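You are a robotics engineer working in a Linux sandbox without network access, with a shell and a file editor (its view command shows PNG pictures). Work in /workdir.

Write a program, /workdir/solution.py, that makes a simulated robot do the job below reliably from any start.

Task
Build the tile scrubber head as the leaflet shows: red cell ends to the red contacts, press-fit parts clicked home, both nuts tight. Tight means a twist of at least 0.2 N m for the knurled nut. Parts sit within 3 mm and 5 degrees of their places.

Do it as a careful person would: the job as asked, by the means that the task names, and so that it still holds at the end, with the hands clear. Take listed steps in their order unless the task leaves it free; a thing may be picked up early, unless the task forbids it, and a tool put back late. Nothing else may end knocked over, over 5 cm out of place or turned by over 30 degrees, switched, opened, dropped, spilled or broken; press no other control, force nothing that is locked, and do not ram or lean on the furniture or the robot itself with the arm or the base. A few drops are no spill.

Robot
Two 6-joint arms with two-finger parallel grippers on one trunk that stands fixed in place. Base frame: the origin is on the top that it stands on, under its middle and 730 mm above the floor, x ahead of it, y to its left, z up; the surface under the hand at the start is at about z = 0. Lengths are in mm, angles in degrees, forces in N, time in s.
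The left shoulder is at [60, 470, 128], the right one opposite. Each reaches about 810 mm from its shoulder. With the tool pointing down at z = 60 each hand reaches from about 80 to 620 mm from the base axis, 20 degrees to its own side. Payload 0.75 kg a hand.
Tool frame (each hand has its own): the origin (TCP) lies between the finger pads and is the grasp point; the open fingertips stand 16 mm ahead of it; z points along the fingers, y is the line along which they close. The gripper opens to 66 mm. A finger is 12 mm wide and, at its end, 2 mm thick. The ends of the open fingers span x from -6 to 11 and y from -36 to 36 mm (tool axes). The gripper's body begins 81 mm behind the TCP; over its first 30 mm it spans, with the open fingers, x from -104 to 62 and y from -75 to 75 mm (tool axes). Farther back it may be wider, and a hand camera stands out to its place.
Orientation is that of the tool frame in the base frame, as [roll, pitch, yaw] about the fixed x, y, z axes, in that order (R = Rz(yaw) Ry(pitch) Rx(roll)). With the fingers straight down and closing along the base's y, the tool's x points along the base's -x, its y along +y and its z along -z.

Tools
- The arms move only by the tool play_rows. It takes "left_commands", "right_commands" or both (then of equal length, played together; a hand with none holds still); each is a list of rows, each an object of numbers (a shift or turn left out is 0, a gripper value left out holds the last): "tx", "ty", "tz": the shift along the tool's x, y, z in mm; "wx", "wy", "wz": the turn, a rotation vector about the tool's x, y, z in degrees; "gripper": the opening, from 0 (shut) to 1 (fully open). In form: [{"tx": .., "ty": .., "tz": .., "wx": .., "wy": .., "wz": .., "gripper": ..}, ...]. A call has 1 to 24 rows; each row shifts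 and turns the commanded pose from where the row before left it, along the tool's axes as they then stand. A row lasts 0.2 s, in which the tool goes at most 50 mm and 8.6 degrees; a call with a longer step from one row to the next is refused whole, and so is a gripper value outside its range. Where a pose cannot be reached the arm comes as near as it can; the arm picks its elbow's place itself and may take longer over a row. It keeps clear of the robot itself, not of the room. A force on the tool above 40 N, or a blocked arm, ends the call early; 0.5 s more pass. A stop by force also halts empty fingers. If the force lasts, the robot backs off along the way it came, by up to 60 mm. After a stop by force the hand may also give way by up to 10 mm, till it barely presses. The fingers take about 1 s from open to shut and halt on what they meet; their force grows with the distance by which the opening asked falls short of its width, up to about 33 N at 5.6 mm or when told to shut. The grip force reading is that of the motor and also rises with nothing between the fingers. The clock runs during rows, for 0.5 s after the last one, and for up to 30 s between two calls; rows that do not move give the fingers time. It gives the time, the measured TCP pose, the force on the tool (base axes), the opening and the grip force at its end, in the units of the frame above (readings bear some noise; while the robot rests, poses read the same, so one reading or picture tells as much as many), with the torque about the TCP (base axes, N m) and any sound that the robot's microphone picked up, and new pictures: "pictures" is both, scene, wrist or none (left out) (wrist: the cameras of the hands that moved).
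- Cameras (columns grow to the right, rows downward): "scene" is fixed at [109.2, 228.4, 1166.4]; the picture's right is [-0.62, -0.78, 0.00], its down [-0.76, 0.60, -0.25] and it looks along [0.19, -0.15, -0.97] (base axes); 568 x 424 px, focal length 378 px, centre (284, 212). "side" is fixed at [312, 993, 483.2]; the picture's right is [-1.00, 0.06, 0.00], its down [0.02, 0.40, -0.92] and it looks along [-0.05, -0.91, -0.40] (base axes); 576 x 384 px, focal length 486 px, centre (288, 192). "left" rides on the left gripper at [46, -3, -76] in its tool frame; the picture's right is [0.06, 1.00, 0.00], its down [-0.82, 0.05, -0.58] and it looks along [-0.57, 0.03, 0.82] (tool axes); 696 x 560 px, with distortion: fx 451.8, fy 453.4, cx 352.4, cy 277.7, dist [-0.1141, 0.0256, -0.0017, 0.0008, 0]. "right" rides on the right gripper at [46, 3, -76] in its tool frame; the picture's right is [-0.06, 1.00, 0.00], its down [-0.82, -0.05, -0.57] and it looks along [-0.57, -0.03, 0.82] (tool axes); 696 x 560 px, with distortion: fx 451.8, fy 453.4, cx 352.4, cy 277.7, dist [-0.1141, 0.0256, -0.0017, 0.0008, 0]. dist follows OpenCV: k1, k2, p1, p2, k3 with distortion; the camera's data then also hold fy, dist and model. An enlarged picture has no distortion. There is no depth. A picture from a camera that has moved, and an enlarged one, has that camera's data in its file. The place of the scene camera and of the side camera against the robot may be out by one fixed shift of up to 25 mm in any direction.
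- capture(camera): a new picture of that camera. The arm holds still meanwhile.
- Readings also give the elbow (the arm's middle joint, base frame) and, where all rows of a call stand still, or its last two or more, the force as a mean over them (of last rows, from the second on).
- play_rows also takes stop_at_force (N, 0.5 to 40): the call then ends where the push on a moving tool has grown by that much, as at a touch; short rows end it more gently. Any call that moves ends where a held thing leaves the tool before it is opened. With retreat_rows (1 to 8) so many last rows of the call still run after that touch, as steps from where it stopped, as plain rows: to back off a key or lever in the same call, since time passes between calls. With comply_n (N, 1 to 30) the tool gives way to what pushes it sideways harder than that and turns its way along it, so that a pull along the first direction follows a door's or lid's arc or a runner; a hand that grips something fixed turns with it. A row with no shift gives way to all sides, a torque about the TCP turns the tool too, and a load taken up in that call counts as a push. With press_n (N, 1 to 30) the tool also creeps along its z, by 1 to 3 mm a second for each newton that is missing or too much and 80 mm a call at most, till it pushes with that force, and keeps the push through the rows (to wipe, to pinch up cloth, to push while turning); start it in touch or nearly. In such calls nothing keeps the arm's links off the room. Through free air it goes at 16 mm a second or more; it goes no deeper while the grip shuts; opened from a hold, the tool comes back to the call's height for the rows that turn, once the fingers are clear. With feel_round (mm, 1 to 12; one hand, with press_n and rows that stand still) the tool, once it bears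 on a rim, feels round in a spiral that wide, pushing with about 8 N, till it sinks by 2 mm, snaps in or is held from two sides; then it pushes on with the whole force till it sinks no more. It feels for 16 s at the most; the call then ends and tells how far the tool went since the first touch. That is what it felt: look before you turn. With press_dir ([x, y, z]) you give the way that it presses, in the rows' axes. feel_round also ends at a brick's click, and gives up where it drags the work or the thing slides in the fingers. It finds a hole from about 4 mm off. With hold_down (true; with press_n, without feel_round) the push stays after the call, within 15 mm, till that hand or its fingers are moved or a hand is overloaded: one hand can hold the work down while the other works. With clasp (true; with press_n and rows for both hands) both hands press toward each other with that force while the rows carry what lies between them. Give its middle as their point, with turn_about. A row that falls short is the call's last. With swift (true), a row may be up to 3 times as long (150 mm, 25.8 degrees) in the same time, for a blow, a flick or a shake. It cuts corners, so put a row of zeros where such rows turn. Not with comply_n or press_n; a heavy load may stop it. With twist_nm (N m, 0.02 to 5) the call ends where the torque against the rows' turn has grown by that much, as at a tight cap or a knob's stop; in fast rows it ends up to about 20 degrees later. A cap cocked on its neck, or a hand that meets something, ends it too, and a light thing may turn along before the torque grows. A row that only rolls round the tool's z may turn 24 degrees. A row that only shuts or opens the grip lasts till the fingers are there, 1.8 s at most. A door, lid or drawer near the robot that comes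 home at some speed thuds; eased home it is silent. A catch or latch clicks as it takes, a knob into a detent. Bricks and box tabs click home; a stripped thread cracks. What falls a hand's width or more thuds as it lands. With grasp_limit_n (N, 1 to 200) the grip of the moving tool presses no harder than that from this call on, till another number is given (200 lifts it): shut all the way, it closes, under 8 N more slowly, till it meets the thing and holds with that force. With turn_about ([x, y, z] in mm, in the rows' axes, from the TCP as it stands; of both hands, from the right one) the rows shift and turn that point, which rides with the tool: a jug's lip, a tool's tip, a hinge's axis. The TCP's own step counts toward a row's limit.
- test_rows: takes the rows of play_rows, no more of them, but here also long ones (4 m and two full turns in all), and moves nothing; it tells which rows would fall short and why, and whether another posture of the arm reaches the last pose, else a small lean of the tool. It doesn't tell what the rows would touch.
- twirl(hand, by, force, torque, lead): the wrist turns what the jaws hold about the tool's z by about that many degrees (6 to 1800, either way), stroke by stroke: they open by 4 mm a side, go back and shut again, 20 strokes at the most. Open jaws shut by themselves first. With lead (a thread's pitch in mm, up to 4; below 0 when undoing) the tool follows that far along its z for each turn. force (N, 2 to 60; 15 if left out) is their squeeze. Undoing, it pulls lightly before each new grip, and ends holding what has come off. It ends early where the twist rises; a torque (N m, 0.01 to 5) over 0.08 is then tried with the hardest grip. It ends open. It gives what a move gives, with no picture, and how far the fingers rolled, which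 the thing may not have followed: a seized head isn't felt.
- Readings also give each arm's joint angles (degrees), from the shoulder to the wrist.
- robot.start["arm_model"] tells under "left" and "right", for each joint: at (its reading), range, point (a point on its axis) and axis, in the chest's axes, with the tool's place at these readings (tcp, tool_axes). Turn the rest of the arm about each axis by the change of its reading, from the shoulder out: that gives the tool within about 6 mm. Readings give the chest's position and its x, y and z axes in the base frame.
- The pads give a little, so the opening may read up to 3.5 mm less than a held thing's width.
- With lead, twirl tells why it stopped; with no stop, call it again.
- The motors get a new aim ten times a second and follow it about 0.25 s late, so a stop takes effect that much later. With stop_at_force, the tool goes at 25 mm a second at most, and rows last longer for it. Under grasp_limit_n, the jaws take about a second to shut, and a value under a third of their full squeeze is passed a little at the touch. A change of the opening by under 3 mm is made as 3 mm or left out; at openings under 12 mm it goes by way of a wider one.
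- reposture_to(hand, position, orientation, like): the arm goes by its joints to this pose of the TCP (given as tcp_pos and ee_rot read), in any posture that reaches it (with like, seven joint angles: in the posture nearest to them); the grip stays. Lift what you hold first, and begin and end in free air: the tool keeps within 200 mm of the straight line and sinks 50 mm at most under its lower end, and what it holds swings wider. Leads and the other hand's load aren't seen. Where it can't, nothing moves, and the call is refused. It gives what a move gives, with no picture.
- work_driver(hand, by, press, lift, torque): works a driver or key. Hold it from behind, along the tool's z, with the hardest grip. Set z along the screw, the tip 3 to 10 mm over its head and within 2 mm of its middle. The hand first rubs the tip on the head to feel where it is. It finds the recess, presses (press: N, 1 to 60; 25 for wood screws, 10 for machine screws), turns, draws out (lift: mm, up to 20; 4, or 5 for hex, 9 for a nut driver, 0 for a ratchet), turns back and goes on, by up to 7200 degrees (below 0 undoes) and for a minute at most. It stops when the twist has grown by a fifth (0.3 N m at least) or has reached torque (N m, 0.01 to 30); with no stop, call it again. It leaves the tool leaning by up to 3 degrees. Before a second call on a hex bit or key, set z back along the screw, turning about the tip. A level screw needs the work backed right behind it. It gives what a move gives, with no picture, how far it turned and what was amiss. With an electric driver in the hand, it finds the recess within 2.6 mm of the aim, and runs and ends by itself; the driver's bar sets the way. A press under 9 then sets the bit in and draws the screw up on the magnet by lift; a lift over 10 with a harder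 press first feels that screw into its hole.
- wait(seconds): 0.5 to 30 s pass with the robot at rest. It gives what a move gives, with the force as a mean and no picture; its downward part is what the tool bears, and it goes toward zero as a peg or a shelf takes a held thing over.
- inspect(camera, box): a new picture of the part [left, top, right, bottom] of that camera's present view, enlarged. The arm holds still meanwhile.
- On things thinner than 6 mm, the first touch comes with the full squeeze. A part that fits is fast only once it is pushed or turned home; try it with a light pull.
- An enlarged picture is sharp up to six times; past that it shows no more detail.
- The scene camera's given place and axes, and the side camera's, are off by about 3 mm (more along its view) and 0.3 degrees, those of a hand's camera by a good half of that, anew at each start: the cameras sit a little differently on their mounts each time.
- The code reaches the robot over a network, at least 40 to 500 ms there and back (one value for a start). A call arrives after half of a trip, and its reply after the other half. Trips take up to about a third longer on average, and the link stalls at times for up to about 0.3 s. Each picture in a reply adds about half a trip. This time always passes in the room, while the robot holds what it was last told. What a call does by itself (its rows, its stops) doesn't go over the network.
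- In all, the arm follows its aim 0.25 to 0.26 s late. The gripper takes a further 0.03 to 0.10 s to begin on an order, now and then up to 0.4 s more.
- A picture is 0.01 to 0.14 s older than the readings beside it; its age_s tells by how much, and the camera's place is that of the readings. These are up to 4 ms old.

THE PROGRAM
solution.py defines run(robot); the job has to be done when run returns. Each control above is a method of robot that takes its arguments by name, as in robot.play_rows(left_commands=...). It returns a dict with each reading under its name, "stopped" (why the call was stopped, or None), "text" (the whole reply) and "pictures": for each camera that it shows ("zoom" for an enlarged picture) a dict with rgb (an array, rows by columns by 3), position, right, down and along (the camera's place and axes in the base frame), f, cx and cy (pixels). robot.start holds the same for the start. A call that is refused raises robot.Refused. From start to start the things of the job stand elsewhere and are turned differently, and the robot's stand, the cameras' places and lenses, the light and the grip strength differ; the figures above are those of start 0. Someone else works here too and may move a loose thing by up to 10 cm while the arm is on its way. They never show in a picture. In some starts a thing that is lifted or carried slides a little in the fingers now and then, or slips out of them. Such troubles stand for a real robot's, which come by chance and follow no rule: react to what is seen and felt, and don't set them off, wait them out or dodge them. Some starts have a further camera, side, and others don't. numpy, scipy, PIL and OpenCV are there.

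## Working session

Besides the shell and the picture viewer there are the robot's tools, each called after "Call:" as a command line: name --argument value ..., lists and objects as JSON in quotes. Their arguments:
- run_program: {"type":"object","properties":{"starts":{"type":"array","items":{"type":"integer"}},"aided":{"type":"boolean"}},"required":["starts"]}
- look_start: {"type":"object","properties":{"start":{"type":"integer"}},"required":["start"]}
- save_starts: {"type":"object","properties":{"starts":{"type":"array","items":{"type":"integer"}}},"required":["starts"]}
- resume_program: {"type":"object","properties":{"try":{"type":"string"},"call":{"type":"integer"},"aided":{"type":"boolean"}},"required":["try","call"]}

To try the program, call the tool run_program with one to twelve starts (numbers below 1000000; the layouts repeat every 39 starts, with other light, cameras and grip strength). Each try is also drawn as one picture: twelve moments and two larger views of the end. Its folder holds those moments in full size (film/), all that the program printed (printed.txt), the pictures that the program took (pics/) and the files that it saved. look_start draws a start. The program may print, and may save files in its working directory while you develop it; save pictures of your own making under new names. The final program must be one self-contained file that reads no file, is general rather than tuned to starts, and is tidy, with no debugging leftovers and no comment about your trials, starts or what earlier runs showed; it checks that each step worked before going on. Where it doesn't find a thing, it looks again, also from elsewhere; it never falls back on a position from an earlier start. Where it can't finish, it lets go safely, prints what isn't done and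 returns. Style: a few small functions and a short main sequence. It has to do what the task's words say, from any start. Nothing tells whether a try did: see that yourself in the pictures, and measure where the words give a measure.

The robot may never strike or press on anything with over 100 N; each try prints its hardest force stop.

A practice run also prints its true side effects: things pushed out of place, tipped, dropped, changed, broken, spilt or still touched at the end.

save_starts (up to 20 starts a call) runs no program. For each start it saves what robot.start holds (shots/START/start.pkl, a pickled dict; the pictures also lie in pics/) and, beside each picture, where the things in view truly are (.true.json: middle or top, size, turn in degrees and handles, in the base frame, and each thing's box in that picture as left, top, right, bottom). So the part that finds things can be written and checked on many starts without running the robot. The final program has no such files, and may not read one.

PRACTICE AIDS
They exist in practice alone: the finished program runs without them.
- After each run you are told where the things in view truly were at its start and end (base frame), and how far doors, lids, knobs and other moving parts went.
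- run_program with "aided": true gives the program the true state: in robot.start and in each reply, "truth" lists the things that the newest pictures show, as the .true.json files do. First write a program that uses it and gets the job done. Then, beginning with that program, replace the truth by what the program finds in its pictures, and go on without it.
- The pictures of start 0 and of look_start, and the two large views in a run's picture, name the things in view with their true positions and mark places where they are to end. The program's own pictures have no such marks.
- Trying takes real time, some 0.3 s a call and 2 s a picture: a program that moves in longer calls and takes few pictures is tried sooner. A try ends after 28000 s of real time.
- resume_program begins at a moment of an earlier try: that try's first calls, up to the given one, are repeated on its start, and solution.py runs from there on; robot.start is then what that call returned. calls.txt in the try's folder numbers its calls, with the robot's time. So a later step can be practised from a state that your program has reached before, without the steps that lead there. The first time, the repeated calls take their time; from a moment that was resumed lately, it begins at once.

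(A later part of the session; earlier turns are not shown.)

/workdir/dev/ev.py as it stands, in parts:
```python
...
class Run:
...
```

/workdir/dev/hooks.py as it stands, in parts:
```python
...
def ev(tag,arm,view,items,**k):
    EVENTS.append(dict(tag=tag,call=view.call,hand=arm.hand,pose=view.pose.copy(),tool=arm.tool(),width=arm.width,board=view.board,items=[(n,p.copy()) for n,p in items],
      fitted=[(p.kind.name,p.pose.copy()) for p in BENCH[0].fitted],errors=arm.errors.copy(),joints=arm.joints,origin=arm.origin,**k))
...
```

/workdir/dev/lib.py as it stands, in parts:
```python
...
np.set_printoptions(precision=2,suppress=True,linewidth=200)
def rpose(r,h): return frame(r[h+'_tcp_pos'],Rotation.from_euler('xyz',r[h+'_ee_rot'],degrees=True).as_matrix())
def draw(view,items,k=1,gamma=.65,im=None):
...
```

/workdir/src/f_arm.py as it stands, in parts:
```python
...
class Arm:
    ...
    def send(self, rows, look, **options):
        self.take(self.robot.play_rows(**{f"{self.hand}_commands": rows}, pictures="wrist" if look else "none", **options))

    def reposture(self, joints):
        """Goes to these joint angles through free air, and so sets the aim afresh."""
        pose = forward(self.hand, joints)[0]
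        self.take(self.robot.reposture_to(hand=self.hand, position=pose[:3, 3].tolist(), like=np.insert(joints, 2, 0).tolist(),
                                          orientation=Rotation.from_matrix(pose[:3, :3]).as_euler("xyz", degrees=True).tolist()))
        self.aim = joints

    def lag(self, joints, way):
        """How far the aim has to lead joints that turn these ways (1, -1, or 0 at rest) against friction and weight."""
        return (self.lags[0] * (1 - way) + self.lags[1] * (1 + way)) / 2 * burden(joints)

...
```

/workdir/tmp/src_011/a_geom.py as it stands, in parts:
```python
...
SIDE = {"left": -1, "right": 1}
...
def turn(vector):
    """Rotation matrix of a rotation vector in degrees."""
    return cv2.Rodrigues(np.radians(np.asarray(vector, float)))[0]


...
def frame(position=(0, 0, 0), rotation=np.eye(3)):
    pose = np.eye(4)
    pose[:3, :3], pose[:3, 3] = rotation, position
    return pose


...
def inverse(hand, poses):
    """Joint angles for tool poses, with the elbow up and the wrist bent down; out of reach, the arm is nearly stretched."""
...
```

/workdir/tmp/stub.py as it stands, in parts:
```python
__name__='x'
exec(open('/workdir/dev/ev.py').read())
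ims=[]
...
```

```bash
cd /workdir; cut -c1-230 runs/012_start1/trace.txt | sed -n 141,200p | sed -e "s/{'grasp_limit_n': 12, 'twist_nm': 0.15}/G/; s/{'look': True, 'grasp_limit_n': 200}/L/; s/np.float64//" | grep -v register; echo; grep -n -E "roll|SEATED|STOP|PART|SETBACK|TEXT|lined|stroke" runs/012_start0/trace.txt | cut -c1-230 | sed -e "s/{'grasp_limit_n': 12, 'twist_nm': 0.15}/G/; s/{'look': True, 'grasp_limit_n': 200}/L/; s/np.float64//" | cut -d: -f2- | head -90
```

```text
 170  403.1   dip 2.0 push 3 went [ 0.1  0.1 -0. ]
 170  403.1   hold s0.70 slid [ 0.   0.  -0.1 -0.1  0.1  0. ] at [56.   0.1 70. ] ax [0.6 0.5] F [-3.5 -3.3  8.6] w24.1
 171  405.8   let go 36 w36.2
 173  412.9   stroke from [-1.   0.3 10.2] to [-0.  -1.3 -6.1] [-0.8  0.4 -0.1]
 174  414.8   stroke from [-0.  -1.3 -6.1] to [-1.9  0.3 -5.1] [-0.3  0.4 -0.2]
 175  416.6   stroke from [-1.9  0.3 -5.1] to [-0.3  1.5 -4.7] [-0.  -0.1  0. ]
 176  418.4   stroke from [-0.3  1.5 -4.7] to [-0.8  0.7 -5.8] [-0.   0.2 -0.2]
 177  423.5   roll 300 (24, 0, 1.7) G J6 150.0 aim 149.8 tip [56.7 -0.5 67.8] w24.5 M [0.31, -0.16, 0.05] F [-19.1, -22.1, -2.7] 9.9
 178  428.1   roll -300 (24, 36) L J6 -149.5 aim -150.0 tip [56.2  0.  63.9] w35.5 M [-0.2, 0.23, -0.04] F [9.9, 11.4, 4.1] 0.0
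 178  428.1   SEATED s0.76 [-0.1  0.   7.6  0.2  0.8 -0. ]
 179  434.0   roll 300 (24, 0, 1.7) G J6 149.6 aim 150.0 tip [56.7 -0.8 62. ] w22.9 M [-0.18, 0.21, 0.02] F [14.9, 16.0, 9.3] 10.0
 180  438.7   roll -300 (24, 36) L J6 -149.6 aim -150.0 tip [56.7  0.  64.6] w35.6 M [-0.2, 0.28, -0.03] F [8.4, 9.6, 5.4] 0.1
 180  438.7   SEATED s0.75 [-0.1  0.1  6.7 -0.1  0.9  0. ]
 181  445.0   roll 300 (24, 0, 1.7) G J6 149.2 aim 150.0 tip [56.6  0.1 59.1] w22.1 M [0.07, -0.12, 0.05] F [-0.9, 0.0, -0.5] 10.6
 182  449.0   roll -300 (24, 36) L J6 -149.8 aim -150.0 tip [54.2  0.8 62.2] w36.2 M [-0.23, 0.2, -0.04] F [8.9, 11.4, 4.9] 0.2
 182  449.0   SEATED s0.23 [ 0.   0.   3.6 -0.7 -0.5  0. ]
 183  455.4   roll 300 (24, 0, 1.7) G J6 149.3 aim 150.0 tip [56.  -1.8 59.1] w22.3 M [-0.28, -0.04, 0.16] F [19.2, 19.4, 9.8] 10.5
 184  460.0   roll -300 (24, 36) L J6 -149.6 aim -150.0 tip [54.8 -1.2 63.8] w36.4 M [0.25, -0.14, -0.01] F [-19.9, -21.4, -5.0] 0.0
 184  460.0   SEATED s0.22 [-0.1  0.1  2.2 -0.4 -0.8 -0. ]
 185  465.0   roll 300 (24, 0, (0.8764334597222689)) G J6 150.2 aim 150.0 tip [55.9 -0.1 62.4] w24.5 M [0.2, -0.21, 0.01] F [-12.1, -14.4, 0.5] 9.8
 186  469.8   roll -300 (24, 36) L J6 -149.6 aim -150.0 tip [55.3 -0.3 61.1] w36.4 M [-0.05, 0.07, -0.05] F [-3.9, -3.3, 0.7] 0.1
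 186  469.8   SEATED s0.19 [-0.1 -0.1  0.8  1.1 -0.7  0. ]
 187  474.5   roll 300 (24, 0, (0.0)) G J6 149.0 aim 150.0 tip [56.1 -0.2 59.1] w23.0 M [-0.09, -0.11, 0.1] F [-3.9, -5.9, -0.4] 11.2
 188  478.1 STOPPED stopped in row 12 (right hand): the arm was blocked (hand on something outside); the commanded pose is now the measured one
 188  478.1   roll -300 (24, 36) L J6 -41.6 aim -41.6 tip [50.2 -6.9 58.5] w36.2 M [0.13, 0.54, -0.17] F [-5.6, -6.7, -2.3] 0.4
 188  478.1   SEATED s0.16 [ 0.   0.   0.2 -0.2  0.7  0. ]
 189  481.8 STOPPED stopped in row 9 (right hand): the torque grew by the amount asked; the commanded pose is now the measured one
 189  481.8   roll 300 (24, 0, (0.0)) G J6 96.6 aim 96.6 tip [36.1 10.8 59.6] w11.0 M [-0.05, 0.11, 0.04] F [-1.7, -2.3, -0.2] 0.0
 190  484.6 STOPPED stopped in row 6 (right hand): the force on the tool passed its limit at 40 N (the readings are from after the stop); the commanded pose is now the measured one
 190  484.6   roll -247 (24, 36) L J6 23.5 aim 23.5 tip [32.5  7.2 64.5] w36.0 M [-0.22, 0.15, 0.04] F [-2.6, -3.8, 0.3] 0.0
 190  484.6   SEATED s0.22 [ 0.   0.1  0.8 -0.2  0.7  0. ]
 191  490.4   roll 66 (3, 0) {'twist_nm': 0.33} J6 89.4 aim 89.5 tip [32.3  6.7 60.4] w0.0 M [0.04, 0.0, 0.07] F [1.8, 2.6, -0.1] 25.3
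 191  490.4 TEXT None
 192  493.4   let go 36 w36.0
 192  493.4   SEATED s0.66 [ 0.1 -0.   2.2 -0.1 -0.2  0. ]
 196  504.1 END cpu 58 wall 2398 [[[-0.2, -2.38, -0.73, -0.1, -0.09, -0.21], [0.11, -0.27, 0.04, 0.21, 0.29, 0.11]], [[-0.05, -2.2, -0.7, -0.08, 0.0, -0.22], [0.13, -0.45, 0.04, 0.11, 0.32, 0.4]]]

  27   69.2 PART sole plate [ 0.   0.  59.4] cpu 14
  31   83.5 SETBACK in approach the part is not where it was seen
  48   94.8 PART sole plate [ 0.   0.  59.4] cpu 23
  68  144.5 SETBACK in approach the part is not where it was seen
  85  155.9 PART knurled nut [-56.    0.   62.4] cpu 44
  92  188.7   stroke from [-1.3  1.8 11.4] to [ 0.5 -1.6 -3.2] [-0.6  0.4  0.2]
  93  191.0   stroke from [ 0.3 -1.5 -2.5] to [-0.4 -0.8 -4.2] [-0.8  0.7  0.1]
  93  191.0  lined up h 1.2
  98  203.3   stroke from [ 0.9 -0.1 14.6] to [ 1.1 -0.7 -0.3] [ 0.1 -0.2 -0.1]
  99  205.3   stroke from [ 1.1 -0.7 -0.3] to [ 0.2 -0.4 -1.8] [0.  0.  0.1]
 100  207.2   stroke from [ 0.2 -0.4 -1.8] to [ 0.5  0.  -2. ] [ 0.1 -0.2  0.1]
 101  209.2   stroke from [ 0.5  0.  -2. ] to [-0.4 -1.2 -5.4] [-0.3  0.   0.1]
 102  215.3   roll 300 (24, 0, 1.7) G J6 149.6 aim 150.3 tip [-55.9  -2.9  69.3] w24.5 M [-0.24, 0.06, 0.05] F [2.5, 3.9, 5.4] 9.9
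 103  219.3   roll -300 (24, 36) L J6 -149.5 aim -150.0 tip [-56.3  -1.8  68.9] w35.6 M [-0.15, -0.02, -0.07] F [-3.5, -7.9, 0.1] 0.0
 103  219.3   SEATED s0.72 [ 0.3 -0.1  7.   0.7  0.3 -0. ]
 104  226.6   roll 300 (24, 0, 1.7) G J6 149.2 aim 150.0 tip [-55.8  -2.3  68. ] w24.5 M [-0.08, -0.02, -0.01] F [3.6, 6.9, 8.1] 9.2
 105  230.6   roll -300 (24, 36) L J6 -149.9 aim -150.0 tip [-56.1  -1.1  66.3] w35.6 M [0.23, -0.22, 0.02] F [-1.7, -1.9, -0.5] 0.0
 105  230.6   SEATED s0.72 [ 0.2 -0.1  6.   0.8  0.3  0. ]
 106  235.9   roll 300 (24, 0, 1.7) G J6 149.2 aim 150.0 tip [-55.7  -1.6  66.4] w24.4 M [0.26, -0.18, 0.04] F [-8.5, -17.9, 0.3] 9.2
 107  239.9   roll -300 (24, 36) L J6 -149.7 aim -150.0 tip [-55.6  -1.1  66. ] w36.4 M [0.23, -0.21, 0.0] F [-2.8, -5.2, -0.5] 0.0
 107  239.9   SEATED s0.70 [ 0.2 -0.1  5.1  0.7  0.3 -0. ]
 108  245.8   roll 300 (24, 0, 1.7) G J6 149.6 aim 150.0 tip [-55.9  -1.5  63.1] w24.4 M [0.11, -0.1, 0.05] F [-5.5, -10.0, 0.1] 10.1
 109  249.7   roll -300 (24, 36) L J6 -149.8 aim -150.0 tip [-56.6  -1.3  62.5] w36.4 M [0.1, -0.04, -0.03] F [-4.2, -6.5, -1.3] 0.0
 109  249.7   SEATED s0.24 [-0.2  0.   1.7  0.6 -0.9 -0. ]
 110  255.5   roll 300 (24, 0, (1.0173826519438907)) G J6 149.8 aim 150.0 tip [-55.5  -1.4  62.4] w24.4 M [0.21, -0.16, 0.05] F [-3.5, -6.7, -0.7] 9.7
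 111  259.5   roll -300 (24, 36) L J6 -149.7 aim -150.0 tip [-55.8  -1.5  62. ] w36.4 M [-0.29, 0.07, -0.05] F [2.8, 4.2, 2.1] 0.0
 111  259.5   SEATED s0.24 [-0.1  0.1  0.8  0.2 -1.2 -0. ]
 112  264.2   roll 300 (24, 0, (0.0)) G J6 149.3 aim 150.0 tip [-55.8  -1.4  61.9] w24.4 M [-0.27, 0.31, 0.0] F [4.9, 7.7, 4.5] 9.5
 113  268.2   roll -300 (24, 36) L J6 -149.8 aim -150.0 tip [-55.9  -1.7  61. ] w36.4 M [0.23, -0.13, 0.0] F [-3.8, -7.4, -1.7] 0.0
 113  268.2   SEATED s0.68 [ 0.1 -0.1  2.5  0.7  0.1  0. ]
 114  273.4   roll 300 (24, 0, (0.0)) G J6 149.7 aim 150.0 tip [-55.8  -1.2  60.7] w24.4 M [0.16, 0.09, 0.09] F [-1.2, -2.2, 0.8] 10.1
 115  277.6   roll -300 (24, 36) L J6 -149.9 aim -150.0 tip [-55.9  -1.4  60.3] w36.4 M [-0.09, -0.05, -0.01] F [0.8, 1.3, 0.6] 0.1
 115  277.6   SEATED s0.68 [ 0.2 -0.2  1.9  0.6  0.  -0. ]
 116  281.4 STOPPED stopped in row 7 (right hand): the torque grew by the amount asked; the commanded pose is now the measured one
 116  281.4   roll 300 (24, 0, (0.0)) G J6 -35.8 aim -35.8 tip [-55.3  -8.4  60.3] w22.4 M [0.28, -0.12, -0.14] F [-7.3, -14.1, -2.4] 9.3
 117  283.8   roll -114 (24, 36) L J6 -149.8 aim -150.0 tip [-51.4  -3.5  61.6] w37.2 M [-0.04, -0.07, -0.31] F [5.2, 8.2, -1.2] 3.5
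 117  283.8   SEATED s0.17 [ 0.   0.1  1.  -0.7  0.5 -0. ]
 118  285.4 STOPPED stopped in row 1 (right hand): the force on the tool passed its limit at 40 N (the readings are from after the stop); the commanded pose is now the measured one
 118  285.4   roll 66 (3, 0) {'twist_nm': 0.33} J6 -150.0 aim -150.0 tip [-49.7   0.6  62.8] w21.8 M [0.41, -0.12, -0.04] F [17.0, 24.5, 7.9] 0.6
 118  285.4 TEXT stopped in row 1 (right hand): the force on the tool passed its limit at 40 N (the readings are from after the stop); the commanded pose is now the measured one
 119  286.9   roll 0 (24, 36) {} J6 -149.6 aim -150.0 tip [-54.5   3.6  62.7] w35.7 M [0.23, -0.24, 0.05] F [-5.3, -9.0, -3.5] 0.0
 120  292.6 STOPPED stopped in row 15 (right hand): the held thing left the tool; the commanded pose is now the measured one
 120  292.6   roll 30 (1.5, 0) {'twist_nm': 0.33} J6 -129.5 aim -129.5 tip [-44.2   2.6  64.8] w0.0 M [-0.24, 0.1, -0.1] F [3.1, 5.1, -0.3] 25.9
 121  295.5   SEATED s0.68 [-0.  -0.1  1.6  0.3  0.2  0. ]
 123  298.4 PART knurled nut [56.   0.  62.4] cpu 48
 131  322.3   stroke from [ 0.2  4.4 -0. ] to [-0.6  1.5 -5.8] [ 0.3  0.4 -0.1]
 132  324.7   stroke from [-0.8  2.  -5.4] to [-1.   2.7 -5. ] [ 0.1  0.2 -0.2]
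 133  327.0   stroke from [-0.8  2.9 -5. ] to [-0.9  3.3 -5. ] [ 0.1 -0.1 -0.1]
 134  329.3   stroke from [-0.7  3.4 -5.1] to [ 0.6  3.3 -5.3] [-0.3 -0.5  0.2]
 135  331.4   stroke from [ 0.5  3.4 -5.1] to [-1.3  1.5 -5.4] [ 0.4  0.  -0.1]
 135  331.4  lined up h -0.6
 141  346.9   stroke from [-1.3 -0.8  8.6] to [-1.5  2.9 -6.9] [0.4 0.4 0.2]
 142  348.9   stroke from [-1.5  2.9 -6.9] to [-1.7  3.3 -8.9] [0.4 0.3 0.1]
 143  350.8   stroke from [-1.7  3.3 -8.9] to [-3.2  3.1 -7. ] [0.1 0.  0. ]
 144  352.8   stroke from [-3.2  3.1 -7. ] to [-1.7  2.4 -7.9] [0.5 0.5 0.1]
 145  358.9   roll 300 (24, 0, 1.7) G J6 -149.7 aim -150.4 tip [57.9 -1.2 66.7] w24.8 M [0.27, 0.13, 0.02] F [13.7, -17.3, 9.5] 10.3
 146  363.7   roll -300 (24, 36) L J6 150.0 aim 150.0 tip [56.7  1.6 65.2] w36.5 M [0.31, 0.28, -0.01] F [9.1, -11.6, 3.6] 0.0
 146  363.7   SEATED s0.64 [-0.1 -0.1  6.9  0.4 -0.3 -0. ]
 147  370.9   roll 300 (24, 0, 1.7) G J6 -149.9 aim -150.0 tip [57.1 -2.  64.3] w22.5 M [0.13, 0.07, 0.01] F [5.9, -8.2, 1.3] 9.8
 148  375.3   roll -300 (24, 36) L J6 149.7 aim 150.0 tip [55.8  1.7 59.6] w36.5 M [0.34, 0.16, -0.02] F [11.4, -13.9, 4.8] 0.1
 148  375.3   SEATED s0.64 [-0.2 -0.1  6.1  0.   0.   0. ]
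 149  380.4 STOPPED stopped in row 12 (left hand): the arm was blocked (hand on something outside); the commanded pose is now the measured one
 149  380.4   roll 300 (24, 0, 1.7) G J6 -37.8 aim -37.8 tip [54.1  4.9 62.9] w21.6 M [-0.23, 0.13, -0.08] F [-8.0, 9.6, -4.1] 10.3
 150  383.3   roll -188 (24, 36) L J6 150.1 aim 150.0 tip [53.8  4.5 60.4] w35.6 M [0.25, 0.24, -0.04] F [11.4, -13.6, 3.6] 0.0
 150  383.3   SEATED s0.64 [-0.  -0.   5.9  0.3 -0.1 -0. ]
 151  389.4   roll 300 (24, 0, 1.7) G J6 -148.9 aim -150.0 tip [52.9 -1.7 64.2] w22.5 M [-0.22, -0.1, 0.11] F [7.5, -14.5, 5.3] 10.3
 152  393.8   roll -300 (24, 36) L J6 150.3 aim 150.0 tip [53.1  5.  61.1] w36.3 M [0.02, 0.11, -0.01] F [-4.3, 7.2, -2.0] 0.0
 152  393.8   SEATED s0.63 [-0.   0.   5.   0.3  0.  -0. ]
 153  399.5 STOPPED stopped in row 12 (left hand): the arm was blocked (hand on something outside); the commanded pose is now the measured one
 153  399.5   roll 300 (24, 0, (1.046664137260261)) G J6 -39.6 aim -39.6 tip [53.9  3.6 66.4] w23.1 M [0.21, 0.13, 0.04] F [-6.1, 7.9, -3.5] 11.3
 154  402.4   roll -190 (24, 36) L J6 149.8 aim 150.0 tip [54.5  2.4 66.8] w36.1 M [0.07, -0.03, -0.03] F [-0.8, 1.3, 0.2] 0.0
 154  402.4   SEATED s0.38 [-0.   0.2  2.1 -0.7 -0.3 -0. ]
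 155  408.8   roll 300 (24, 0, (0.0)) G J6 -149.4 aim -150.0 tip [54.5 -0.7 65.7] w25.1 M [0.25, 0.08, 0.03] F [9.3, -13.8, 1.7] 11.5
 156  413.5   roll -300 (24, 36) L J6 149.9 aim 150.0 tip [53.3  2.4 65.4] w35.8 M [-0.32, -0.2, -0.04] F [-14.1, 17.9, -6.2] 0.0
 156  413.5   SEATED s0.54 [-0.   0.2  3.3  0.1 -0.4  0. ]
 157  419.2   roll 300 (24, 0, (0.0)) G J6 -149.1 aim -150.0 tip [57.7 -2.5 68. ] w24.9 M [-0.36, -0.45, 0.07] F [6.5, -9.0, 0.9] 10.7
 158  423.6   roll -300 (24, 36) L J6 149.6 aim 150.0 tip [53.6  2.6 63. ] w35.7 M [-0.02, -0.17, -0.02] F [2.3, -4.0, 0.1] 0.0
 158  423.6   SEATED s0.68 [-0.1  0.   3.5  0.4 -0.3  0. ]
 159  428.8 STOPPED stopped in row 11 (left hand): the torque grew by the amount asked; the commanded pose is now the measured one
 159  428.8   roll 300 (24, 0, (0.0)) G J6 -21.3 aim -21.3 tip [52.2  3.8 64.7] w22.3 M [-0.18, -0.17, 0.0] F [-12.1, 16.4, -5.4] 9.8
 160  431.8   roll -171 (24, 36) L J6 151.5 aim 150.0 tip [51.1  0.  63.2] w36.3 M [0.38, 0.16, -0.08] F [13.3, -15.7, 5.3] 0.2
 160  431.8   SEATED s0.64 [-0.1  0.   3.   0.1 -0.4 -0. ]
 161  437.3   roll 300 (24, 0, (0.0)) G J6 -147.5 aim -150.0 tip [55.5 -1.4 65.8] w25.1 M [0.02, -0.04, 0.05] F [14.1, -17.9, 3.6] 10.3
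 162  441.6   roll -300 (24, 36) L J6 151.5 aim 150.0 tip [52.2  1.1 64.6] w35.8 M [-0.02, -0.05, -0.01] F [2.6, -3.0, 1.1] 0.0
 162  441.6   SEATED s0.64 [-0.1 -0.   2.5  0.2 -0.3  0. ]
 163  448.7 STOPPED stopped in row 12 (left hand): the held thing left the tool; the commanded pose is now the measured one
 163  448.7   roll 300 (24, 0, (0.0)) G J6 -92.6 aim -92.6 tip [70.1 10.3 67.3] w0.0 M [0.24, 0.14, 0.02] F [9.2, -10.4, 3.6] 26.1
 164  453.1   roll -243 (24, 36) L J6 149.9 aim 150.0 tip [61.7  4.9 67.7] w36.5 M [-0.08, -0.08, -0.09] F [-19.0, 18.5, -6.5] 2.0
 164  453.1   SEATED s0.69 [-0.1 -0.2  2.   1.4  0.2  0. ]
 165  458.8   roll 66 (3, 0) {'twist_nm': 0.33} J6 84.8 aim 84.0 tip [60.3  1.4 68.5] w25.2 M [0.47, 0.57, 0.02] F [7.7, -14.1, 6.0] 32.7
```

```bash
cd /workdir; cat > tmp/j1.py <<'E'
__name__='x'
exec(open('/workdir/dev/ev.py').read())
np.set_printoptions(precision=2,suppress=True,linewidth=200)
def replay(name,hand,a,b,rows=False):
    R=Run(name);cmd=None
    for i,(n,k,r) in enumerate(R.calls,1):
        if hand+'_tcp_pos' not in r: continue
        P=frame(r[hand+'_tcp_pos'],Rotation.from_euler('xyz',r[hand+'_ee_rot'],degrees=True).as_matrix())
        if n=='reposture_to' and k['hand']==hand: cmd=frame(k['position'],Rotation.from_euler('xyz',k['orientation'],degrees=True).as_matrix())
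        if n=='play_rows' and hand+'_commands' in k:
            qs=[]
            for row in k[hand+'_commands']:
                cmd=cmd@frame([row.get(x,0) for x in('tx','ty','tz')],turn([row.get(x,0) for x in('wx','wy','wz')]));qs.append(inverse(hand,cmd))
            if r['stopped']: cmd=P
            if a<=i<=b:
                if rows:
                    for q in qs: print('     ',q)
                print(i,'aim',inverse(hand,cmd),'q',inverse(hand,P),'lag',inverse(hand,cmd)-inverse(hand,P))
if len(sys.argv)>2: replay(sys.argv[1],sys.argv[2],int(sys.argv[3]),int(sys.argv[4]),len(sys.argv)>5)
E
python3 tmp/j1.py 012:1 right 166 178 | cut -c1-200; python3 tmp/j1.py 012:1 right 174 175 r | cut -c1-200; cat dev/lib.py
```

```text
166 aim [ 48.52  -9.81 133.55  -1.03  47.26   6.6 ] q [ 48.46  -8.35 134.45  -1.23  47.06   6.65] lag [ 0.06 -1.47 -0.9   0.2   0.21 -0.05]
167 aim [47.57 43.48 43.65 -0.79 84.49  4.11] q [47.58 43.62 44.85 -1.02 84.08  4.05] lag [-0.02 -0.14 -1.19  0.23  0.4   0.06]
168 aim [47.81 43.43 44.6  -0.8  83.1   4.25] q [47.72 43.87 44.68 -1.23 83.42  4.51] lag [ 0.09 -0.45 -0.07  0.43 -0.32 -0.26]
169 aim [47.81 44.28 44.57 -1.26 83.33  4.71] q [47.71 44.26 45.   -1.2  83.11  4.51] lag [ 0.1   0.03 -0.44 -0.07  0.21  0.2 ]
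170 aim [47.8  44.66 44.96 -1.23 83.04  4.71] q [47.7  44.16 45.2  -1.2  82.91  4.51] lag [ 0.1   0.5  -0.24 -0.03  0.14  0.2 ]
171 aim [47.79 44.19 42.07 -1.24 85.4   4.45] q [47.7  44.6  42.9  -1.18 85.18  4.57] lag [ 0.09 -0.4  -0.83 -0.06  0.22 -0.12]
172 aim [  47.26   47.59   35.04    0.27   92.04 -150.01] q [  47.3    47.65   36.49    0.3    91.41 -149.86] lag [-0.05 -0.06 -1.46 -0.03  0.64 -0.15]
173 aim [  47.38   48.58   36.18   -0.17   90.75 -150.04] q [  47.28   48.71   37.55   -0.16   90.48 -149.86] lag [ 0.1  -0.13 -1.37 -0.01  0.26 -0.18]
174 aim [  47.36   48.     37.24    0.25   90.08 -150.06] q [  47.4    48.01   38.69    0.16   89.62 -149.65] lag [-0.04 -0.01 -1.45  0.09  0.46 -0.41]
175 aim [  47.28   47.46   38.38   -0.13   89.36 -150.13] q [  47.44   47.95   38.74   -0.05   89.05 -149.83] lag [-0.16 -0.5  -0.36 -0.08  0.31 -0.3 ]
176 aim [  47.23   47.21   38.43    0.22   89.6  -150.16] q [  47.33   47.85   39.14    0.18   88.96 -149.74] lag [-0.1  -0.64 -0.71  0.03  0.64 -0.43]
177 aim [ 47.23  47.38  38.43   0.22  89.6  149.84] q [ 47.19  48.44  38.45  -0.02  89.74 150.03] lag [ 0.04 -1.07 -0.02  0.24 -0.14 -0.19]
178 aim [  47.23   47.38   38.43    0.22   89.6  -150.  ] q [  47.21   48.43   39.22    0.13   89.02 -149.53] lag [ 0.02 -1.05 -0.79  0.09  0.58 -0.47]
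      [  47.37   46.72   37.03   -0.34   90.71 -149.58]
      [  47.36   44.96   37.24   -0.61   91.04 -149.08]
      [  47.36   46.83   37.24   -0.32   90.67 -149.46]
      [  47.36   47.58   37.24   -0.05   90.38 -149.76]
      [  47.36   47.86   37.24    0.15   90.18 -149.96]
      [  47.36   48.     37.24    0.25   90.08 -150.06]
174 aim [  47.36   48.     37.24    0.25   90.08 -150.06] q [  47.4    48.01   38.69    0.16   89.62 -149.65] lag [-0.04 -0.01 -1.45  0.09  0.46 -0.41]
      [  47.52   46.05   38.15    0.28   89.89 -149.41]
      [  47.67   44.36   38.38    0.72   90.14 -149.07]
      [  47.56   46.28   38.38    0.44   89.91 -149.52]
      [  47.43   47.04   38.38    0.17   89.66 -149.83]
      [  47.33   47.32   38.38   -0.03   89.46 -150.03]
      [  47.28   47.46   38.38   -0.13   89.36 -150.13]
175 aim [  47.28   47.46   38.38   -0.13   89.36 -150.13] q [  47.44   47.95   38.74   -0.05   89.05 -149.83] lag [-0.16 -0.5  -0.36 -0.08  0.31 -0.3 ]
import glob,pickle,sys,time
for f in sorted(glob.glob('/workdir/src/[a-y]_*.py')): exec(compile(open(f).read(),f,'exec'))
np.set_printoptions(precision=2,suppress=True,linewidth=200)
def rpose(r,h): return frame(r[h+'_tcp_pos'],Rotation.from_euler('xyz',r[h+'_ee_rot'],degrees=True).as_matrix())
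def draw(view,items,k=1,gamma=.65,im=None):
    if im is None: im=(255*(view.rgb[:,:,::-1]/255.)**gamma).astype(np.uint8); im=cv2.resize(im,None,fx=k,fy=k,interpolation=cv2.INTER_CUBIC)
    for it in items:
        shape,pose=it[:2];col=it[2] if len(it)>2 else (255,0,255)
        _,e=view.visible_edges(shape,pose)
        for p in view.pixels(apply(pose,e[:,:3])): cv2.circle(im,tuple(((p+.5)*k*16-8).astype(int)),14,col,-1,cv2.LINE_AA,4)
    return im
def sheet(ims,cols,name='/workdir/tmp/a.png',size=None):
    if size is None: size=ims[0].shape[1::-1]
    ims=[cv2.resize(i,size,interpolation=cv2.INTER_AREA) for i in ims]
    while len(ims)%cols: ims.append(ims[0]*0)
    cv2.imwrite(name,np.vstack([np.hstack(ims[i:i+cols]) for i in range(0,len(ims),cols)]))
```

```bash
cd /workdir; cat > tmp/j2.py <<'E'
__name__='x'
exec(open('/workdir/dev/ev.py').read())
np.set_printoptions(precision=2,suppress=True,linewidth=200)
D=[]
for d in sorted(glob.glob('runs/012_start*')):
    name='012:'+d.split('start')[1];R=Run(name)
    for hand in SIDE:
        cmd=None;lastq=None
        for i,(n,k,r) in enumerate(R.calls,1):
            if hand+'_tcp_pos' not in r: continue
            P=rpose(r,hand)
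            if n=='reposture_to' and k['hand']==hand: cmd=frame(k['position'],Rotation.from_euler('xyz',k['orientation'],degrees=True).as_matrix())
            if n=='play_rows' and hand+'_commands' in k:
                qs=[inverse(hand,cmd)]
                for row in k[hand+'_commands']:
                    cmd=cmd@frame([row.get(x,0) for x in('tx','ty','tz')],turn([row.get(x,0) for x in('wx','wy','wz')]));qs.append(inverse(hand,cmd))
                if r['stopped']: cmd=P;continue
                qs=np.array(qs);q=inverse(hand,P);dq=np.diff(qs,axis=0)
                way=[next((np.sign(x) for x in dq[::-1,j] if abs(x)>.02),0) for j in range(6)]
                D.append(np.r_[int(name[4:]),SIDE[hand],i,q,qs[-1]-q,way,np.abs(qs[-1]-qs[0]),P[2,3]])
D=np.array(D);np.save('tmp/lags.npy',D)
q=D[:,3:9];lag=D[:,9:15];way=D[:,15:21];mv=D[:,21:27]
for w in (-1,1):
  print('way',w)
  for lo,hi in ((30,40),(40,46),(46,52),(52,60),(60,70),(70,85),(85,100),(100,120),(120,150)):
    m=(q[:,2]>lo)&(q[:,2]<=hi)&(way[:,2]==w)&(mv[:,2]>1.2)
    if m.any(): print(lo,hi,m.sum(),'J3 lag pct',np.percentile(lag[m,2],(5,25,50,75,95)),'J2+J3 %.0f'%np.median(q[m,1]+q[m,2]))
for w in (-1,1):
  print('J2 way',w)
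  for lo,hi in ((-30,0),(0,15),(15,25),(25,33),(33,40),(40,45),(45,60)):
    m=(q[:,1]>lo)&(q[:,1]<=hi)&(way[:,1]==w)&(mv[:,1]>.3)
    if m.any(): print(lo,hi,m.sum(),'J2 lag pct',np.percentile(lag[m,1],(5,25,50,75,95)))
E
python3 tmp/j2.py | cut -c1-200
```

```text
way -1
30 40 18 J3 lag pct [-2.34 -1.21 -0.62 -0.17  0.5 ] J2+J3 86
40 46 17 J3 lag pct [-2.37 -1.48 -0.9  -0.76 -0.27] J2+J3 88
46 52 15 J3 lag pct [-1.89 -1.08 -0.78 -0.49 -0.08] J2+J3 89
52 60 25 J3 lag pct [-1.32 -1.1  -0.8  -0.51 -0.09] J2+J3 95
60 70 45 J3 lag pct [-1.29 -1.   -0.7  -0.49 -0.11] J2+J3 94
70 85 40 J3 lag pct [-1.34 -1.01 -0.78 -0.57 -0.02] J2+J3 96
85 100 25 J3 lag pct [-1.06 -0.9  -0.79 -0.55 -0.41] J2+J3 110
100 120 26 J3 lag pct [-1.08 -0.99 -0.83 -0.69 -0.54] J2+J3 108
120 150 12 J3 lag pct [-0.98 -0.9  -0.79 -0.57 -0.39] J2+J3 123
way 1
30 40 7 J3 lag pct [-1.67 -0.75 -0.22  0.02  1.03] J2+J3 91
40 46 6 J3 lag pct [-1.52 -1.42 -0.67  0.27  0.98] J2+J3 90
46 52 3 J3 lag pct [-0.2  -0.1   0.02  0.35  0.62] J2+J3 91
52 60 12 J3 lag pct [-0.51 -0.16 -0.01  0.24  0.83] J2+J3 96
60 70 30 J3 lag pct [-0.28 -0.15 -0.01  0.36  0.66] J2+J3 99
70 85 30 J3 lag pct [-0.4  -0.04  0.03  0.2   0.41] J2+J3 103
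85 100 34 J3 lag pct [-0.23  0.04  0.14  0.29  0.57] J2+J3 102
100 120 71 J3 lag pct [-0.25 -0.06  0.08  0.23  0.48] J2+J3 89
120 150 23 J3 lag pct [-0.21 -0.01  0.15  0.2   0.31] J2+J3 125
J2 way -1
-30 0 92 J2 lag pct [-1.95 -1.62 -1.46 -1.29 -1.06]
0 15 26 J2 lag pct [-2.29 -2.17 -2.06 -1.98 -1.66]
15 25 33 J2 lag pct [-2.83 -2.59 -2.39 -2.29 -1.74]
25 33 22 J2 lag pct [-3.37 -2.72 -2.55 -2.41 -1.91]
33 40 30 J2 lag pct [-3.31 -3.05 -2.76 -2.12 -1.53]
40 45 10 J2 lag pct [-2.94 -2.71 -2.56 -2.54 -2.02]
45 60 15 J2 lag pct [-3.04 -2.88 -2.66 -2.16 -0.95]
J2 way 1
-30 0 19 J2 lag pct [-0.19 -0.01  0.07  0.33  0.55]
0 15 43 J2 lag pct [-0.41 -0.23 -0.07  0.14  0.33]
15 25 80 J2 lag pct [-0.53 -0.36 -0.17  0.04  0.67]
25 33 33 J2 lag pct [-0.73 -0.42 -0.33 -0.16  0.32]
33 40 65 J2 lag pct [-0.68 -0.36  0.    0.36  1.72]
40 45 54 J2 lag pct [-0.51 -0.3   0.02  0.26  1.12]
45 60 70 J2 lag pct [-0.98 -0.5  -0.22  0.3   1.32]
```

```bash
cd /workdir; f(){ cut -c1-190 runs/012_start$1/trace.txt | grep -v "register True s0.[5-9]" | sed -n "$2"; }; f 13 '1,90p'
```

```text
  15    5.8 survey origin [351.4 -40.4  17. ] missing []
  26   72.5 PART motor [26.9 18.   7.5] cpu 15
  28   81.6   sight motor True T m0.71 s0.50 tilt 90 [ 89.1 404.9  13.9] moved [-0.2 -8.5 -0.1] arm [-0.1  0.2  0.6 -0.1  0.1 -0. ]
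  28   81.6  grip left w28 tooltilt 38 q [ 29.   6. 133. -64.  30. -77.]
  29   84.3   sight motor True  m0.58 s0.37 tilt 90 [ 89.4 403.2  14. ] moved [ 0.3 -1.7  0.1] arm [ 0.2 -0.   0.1  0.  -0.   0. ]
  31   88.3   fingers 0 -> 26.4 tip [ 87.1 401.9   9.4]
  32   90.7   hold s0.49 slid [ 0.4  0.4  0.3 -0.4  0.5  0.5] at [110.5 408.7  32.6] ax [-55.7 -13.3] F [  0.7   1.1 -10.6] w26.4
  32   90.7  place STAGE tilt 0 tooltilt 53 q [  61.   44.   74.   47.   95. -128.]
  34   98.4   hold s0.63 slid [ 0.  -0.  -0.3  0.2 -0.3 -0.2] at [-212.    60.6   -7.5] ax [ 0.2 -0.3] F [-9.1 15.1  1.6] w26.4
  36  103.7   let go 40.4 w40.5
  39  116.2   sight motor True T m0.67 s0.58 tilt 0 [-209.5   58.     5.4] moved [ 2.5 -2.  -0.1] arm [ 0.4  0.6  2.3  0.3 -0.  -0. ]
  39  116.2  grip right w28 tooltilt 0 q [81. 32. 80.  2. 66. 97.]
  40  119.0   sight motor True  m0.63 s0.51 tilt 0 [-210.6   57.7    5.5] moved [-1.  -0.2  0.1] arm [-0.1 -0.3 -0.5 -0.1  0.  -0. ]
  42  122.8   fingers 0 -> 26.7 tip [-209.6   57.9    5.5]
  43  125.2   hold s0.39 slid [ 0.8  0.5 -0.4 -1.4  0.8  0. ] at [-210.9   56.8   -0.2] ax [ 0.4 -1.1] F [ 0.1 -2.4 -9.2] w26.7
  43  125.2  place SEAT tooltilt 2 q [55. 42. 57.  0. 80. 71.]
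  44  128.9 STOPPED stopped in row 10 (right hand): the held thing left the tool; the commanded pose is now the measured one
  44  128.9 SETBACK in line_up stopped in row 10 (right hand): the held thing left the tool; the commanded pose is now the measured one
  45  133.0   let go 30 w30.0
  61  143.8 survey origin [351.4 -40.4  17. ] missing ['brush ring']
  61  143.8 PART motor [26.9 18.   7.5] cpu 29
  63  172.3   sight motor False T m0.20 s0.31 tilt 90 [-105.9   -6.7   14. ] moved [0. 0. 0.] arm [0. 0. 0. 0. 0. 0.]
  63  172.3 SETBACK in approach the part is not where it was seen
  63  172.3 GAVE UP the part is not where it was seen
  64  176.4   let go 74.0 w66.0
  80  184.8 survey origin [351.4 -40.4  17. ] missing ['brush ring']
  80  184.8 PART cell [-43.   87.5  38.8] cpu 45
  81  211.3   sight cell True T m0.60 s0.65 tilt 90 [-123.9   60.5   12.9] moved [ 4.7 -3.2 -0.1] arm [ 0.2 -0.1  0.7  0.  -0.   0. ]
  81  211.3  grip right w18 tooltilt 0 q [ 72.  37.  72.   2.  70. -17.]
  82  214.9   sight cell True  m0.55 s0.59 tilt 90 [-124.1   59.5   12.8] moved [-0.2 -1.  -0.1] arm [-0.1 -1.8 -1.4 -0.5  0.1  0. ]
  84  218.2   fingers 0 -> 16.5 tip [-124.6   59.4    6.6]
  85  220.6   hold s0.67 slid [ 0.6  0.2 -2.2  0.   1.1 -0.2] at [-124.6   91.8   32.4] ax [  0.4 -57.3] F [-0.3 -3.1 -9.7] w16.5
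  85  220.6  place SEAT tooltilt 1 q [ 63.  40.  60.   2.  77. -26.]
  86  223.6   hold s0.69 slid [ 0.2 -0.4 -0.2  0.   0.6  0.3] at [-40.8  89.2  65.4] ax [ -0.2 -57.3] F [-10.  -16.1  -2. ] w16.5
  87  225.8   stroke from [1.8 1.3 7.1] to [-2.2 -0.7 -2.9] [-1.3  0.5  0. ]
  87  225.8   hold s0.70 slid [ 0.1  0.3 -0.  -0.   0.3 -0.3] at [-45.3  87.1  54.7] ax [  0.4 -57.3] F [-10.  -20.9  -4.1] w16.5
  88  228.4   stroke from [-2.3 -0.8 -2.6] to [-0.6  0.3 -2.1] [-1.   0.5  0.1]
  88  228.4   hold s0.70 slid [-0.1 -0.   0.   0.  -0.1  0. ] at [-43.3  88.2  55.2] ax [  0.1 -57.3] F [-2.8 -5.8  1.3] w16.5
  88  228.4  lined up h 2.5
  89  231.2   dip 10.5 push 2 went [-0.5 -0.7 -6.8]
  89  231.2   hold s0.66 slid [ 0.2  0.1 -0.4 -0.  -0.1 -0.1] at [-43.6  86.9  48.1] ax [  0.1 -57.3] F [ 0.7 -1.2  7.1] w16.5
  90  233.8 HEARD snap
  90  233.8   hold s0.64 slid [ 0.2 -0.1  0.3  0.   0.6  0.1] at [-42.7  86.6  42.3] ax [ -0.4 -57.3] F [ 9.6 16.4  9.9] w16.5
  90  233.8 SETBACK in press_home the part does not go home
  91  237.2   let go None w16.5
  92  238.6 PART cell [-43.   87.5  38.8] cpu 46
  92  238.6  place SEAT tooltilt 2 q [ 63.  39.  62.   3.  75. -26.]
  93  240.8   register False  [0. 0. 0. 0. 0. 0.]
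  93  240.8   hold s0.60 slid [-0.3  0.1  0.5  0.   1.4  0. ] at [-45.   87.6  56. ] ax [ -0.  -57.3] F [11.4 24.3  0.2] w16.5
  94  243.4   stroke from [-2.2 -0.3 -1.3] to [-1.9 -0.2 -1.4] [-1.4  0.4 -0.1]
  94  243.4   register False  [0. 0. 0. 0. 0. 0.]
  94  243.4   hold s0.60 slid [ 0.   0.   0.3 -0.   0.3 -0. ] at [-44.6  87.8  55.7] ax [ -0.  -57.3] F [ -7.8 -12.1  -0.7] w16.5
  95  246.5   stroke from [-1.9 -0.2 -1.5] to [-0.3 -0.2 -4.5] [-0.3  0.   0.1]
  95  246.5   register False  [0. 0. 0. 0. 0. 0.]
  95  246.5   hold s0.60 slid [ 0.1  0.1  0.7 -0.   1.1 -0.3] at [-43.2  87.7  52.9] ax [  0.4 -57.3] F [-0.7  2.5  1.3] w16.5
  95  246.5  lined up h 0.4
  96  249.2   dip 8.4 push 2 went [-0.   0.1 -0.2]
  96  249.2   register False  [0. 0. 0. 0. 0. 0.]
  96  249.2   hold s0.65 slid [ 0.2 -0.2  0.7  0.   0.9  0.2] at [-43.1  87.7  52. ] ax [  0.2 -57.3] F [ -7.3 -13.4   4. ] w16.5
  97  253.8   wiggle
  97  253.8   register False  [0. 0. 0. 0. 0. 0.]
  97  253.8   hold s0.64 slid [ 0.1  0.1  0.7 -0.   1.4 -0.2] at [-43.1  87.7  52. ] ax [  0.2 -57.3] F [ 9.7 18.9  7.9] w16.5
  98  256.7   let go None w16.5
  99  259.7   register False  [0. 0. 0. 0. 0. 0.]
  99  259.7   hold s0.66 slid [ 0.1 -0.1  0.3  0.   0.7  0.2] at [-42.4  86.6  57.5] ax [ -0.5 -57.3] F [11.7 22.7 -1.8] w16.5
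 100  262.2   stroke from [ 0.  -1.3 -0.2] to [ 1.  -0.9  1. ] [-0.5 -0.  -0.3]
 100  262.2   register False  [0. 0. 0. 0. 0. 0.]
 100  262.2   hold s0.65 slid [-0.  -0.   0.1  0.   0.2  0.1] at [-41.6  87.1  58.8] ax [ -0.4 -57.3] F [-0.7 -2.   0.9] w16.5
 101  265.0   stroke from [ 0.9 -0.8  1. ] to [ 0.7 -0.5  0.5] [-0.6 -0.  -0.3]
 101  265.0   register False  [0. 0. 0. 0. 0. 0.]
 101  265.0   hold s0.65 slid [-0.  -0.1 -0.1  0.   0.   0.1] at [-41.8  87.4  58.4] ax [ -0.4 -57.3] F [2.6 3.4 4.3] w16.5
 101  265.0  lined up h 5.5
 102  268.2   dip 13.5 push 2 went [-1.6 -0.1 -5.6]
 102  268.2   register False  [0. 0. 0. 0. 0. 0.]
 102  268.2   hold s0.65 slid [-0.1  0.2  0.4 -0.   0.5 -0.3] at [-43.7  87.4  52.3] ax [  0.1 -57.3] F [-10.2 -17.6   3.7] w16.5
 103  272.8   wiggle
 103  272.8   register False  [0. 0. 0. 0. 0. 0.]
 103  272.8   hold s0.64 slid [ 0.2 -0.   0.4  0.   1.1 -0. ] at [-43.3  87.5  52.3] ax [  0.1 -57.3] F [ 5.2 10.7  0.7] w16.5
 104  275.6   let go None w16.5
 105  278.3   register False  [0. 0. 0. 0. 0. 0.]
 105  278.3   hold s0.66 slid [-0.  -0.1  0.3  0.   0.3  0.3] at [-42.4  86.8  59.8] ax [ -0.5 -57.3] F [11.  22.9 -2.4] w16.5
 106  280.9   stroke from [ 0.1 -1.2  1.8] to [ 0.4 -0.3  0.2] [-0.3  0.1 -0.2]
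 106  280.9   register False  [0. 0. 0. 0. 0. 0.]
 106  280.9   hold s0.66 slid [ 0.1 -0.1  0.1  0.   0.5  0.1] at [-42.2  87.6  58.1] ax [ -0.3 -57.3] F [-1.4 -3.6  1.6] w16.5
 106  280.9  lined up h 5.3
 107  284.0   dip 13.3 push 2 went [-1.3  0.1 -6.4]
 107  284.0   register False  [0. 0. 0. 0. 0. 0.]
 107  284.0   hold s0.64 slid [-0.1  0.1  0.1 -0.   0.1 -0.2] at [-43.8  87.7  51.3] ax [  0.  -57.3] F [ -8.7 -12.3   4.1] w16.5
 108  289.2   wiggle
 108  289.2   register False  [0. 0. 0. 0. 0. 0.]
```

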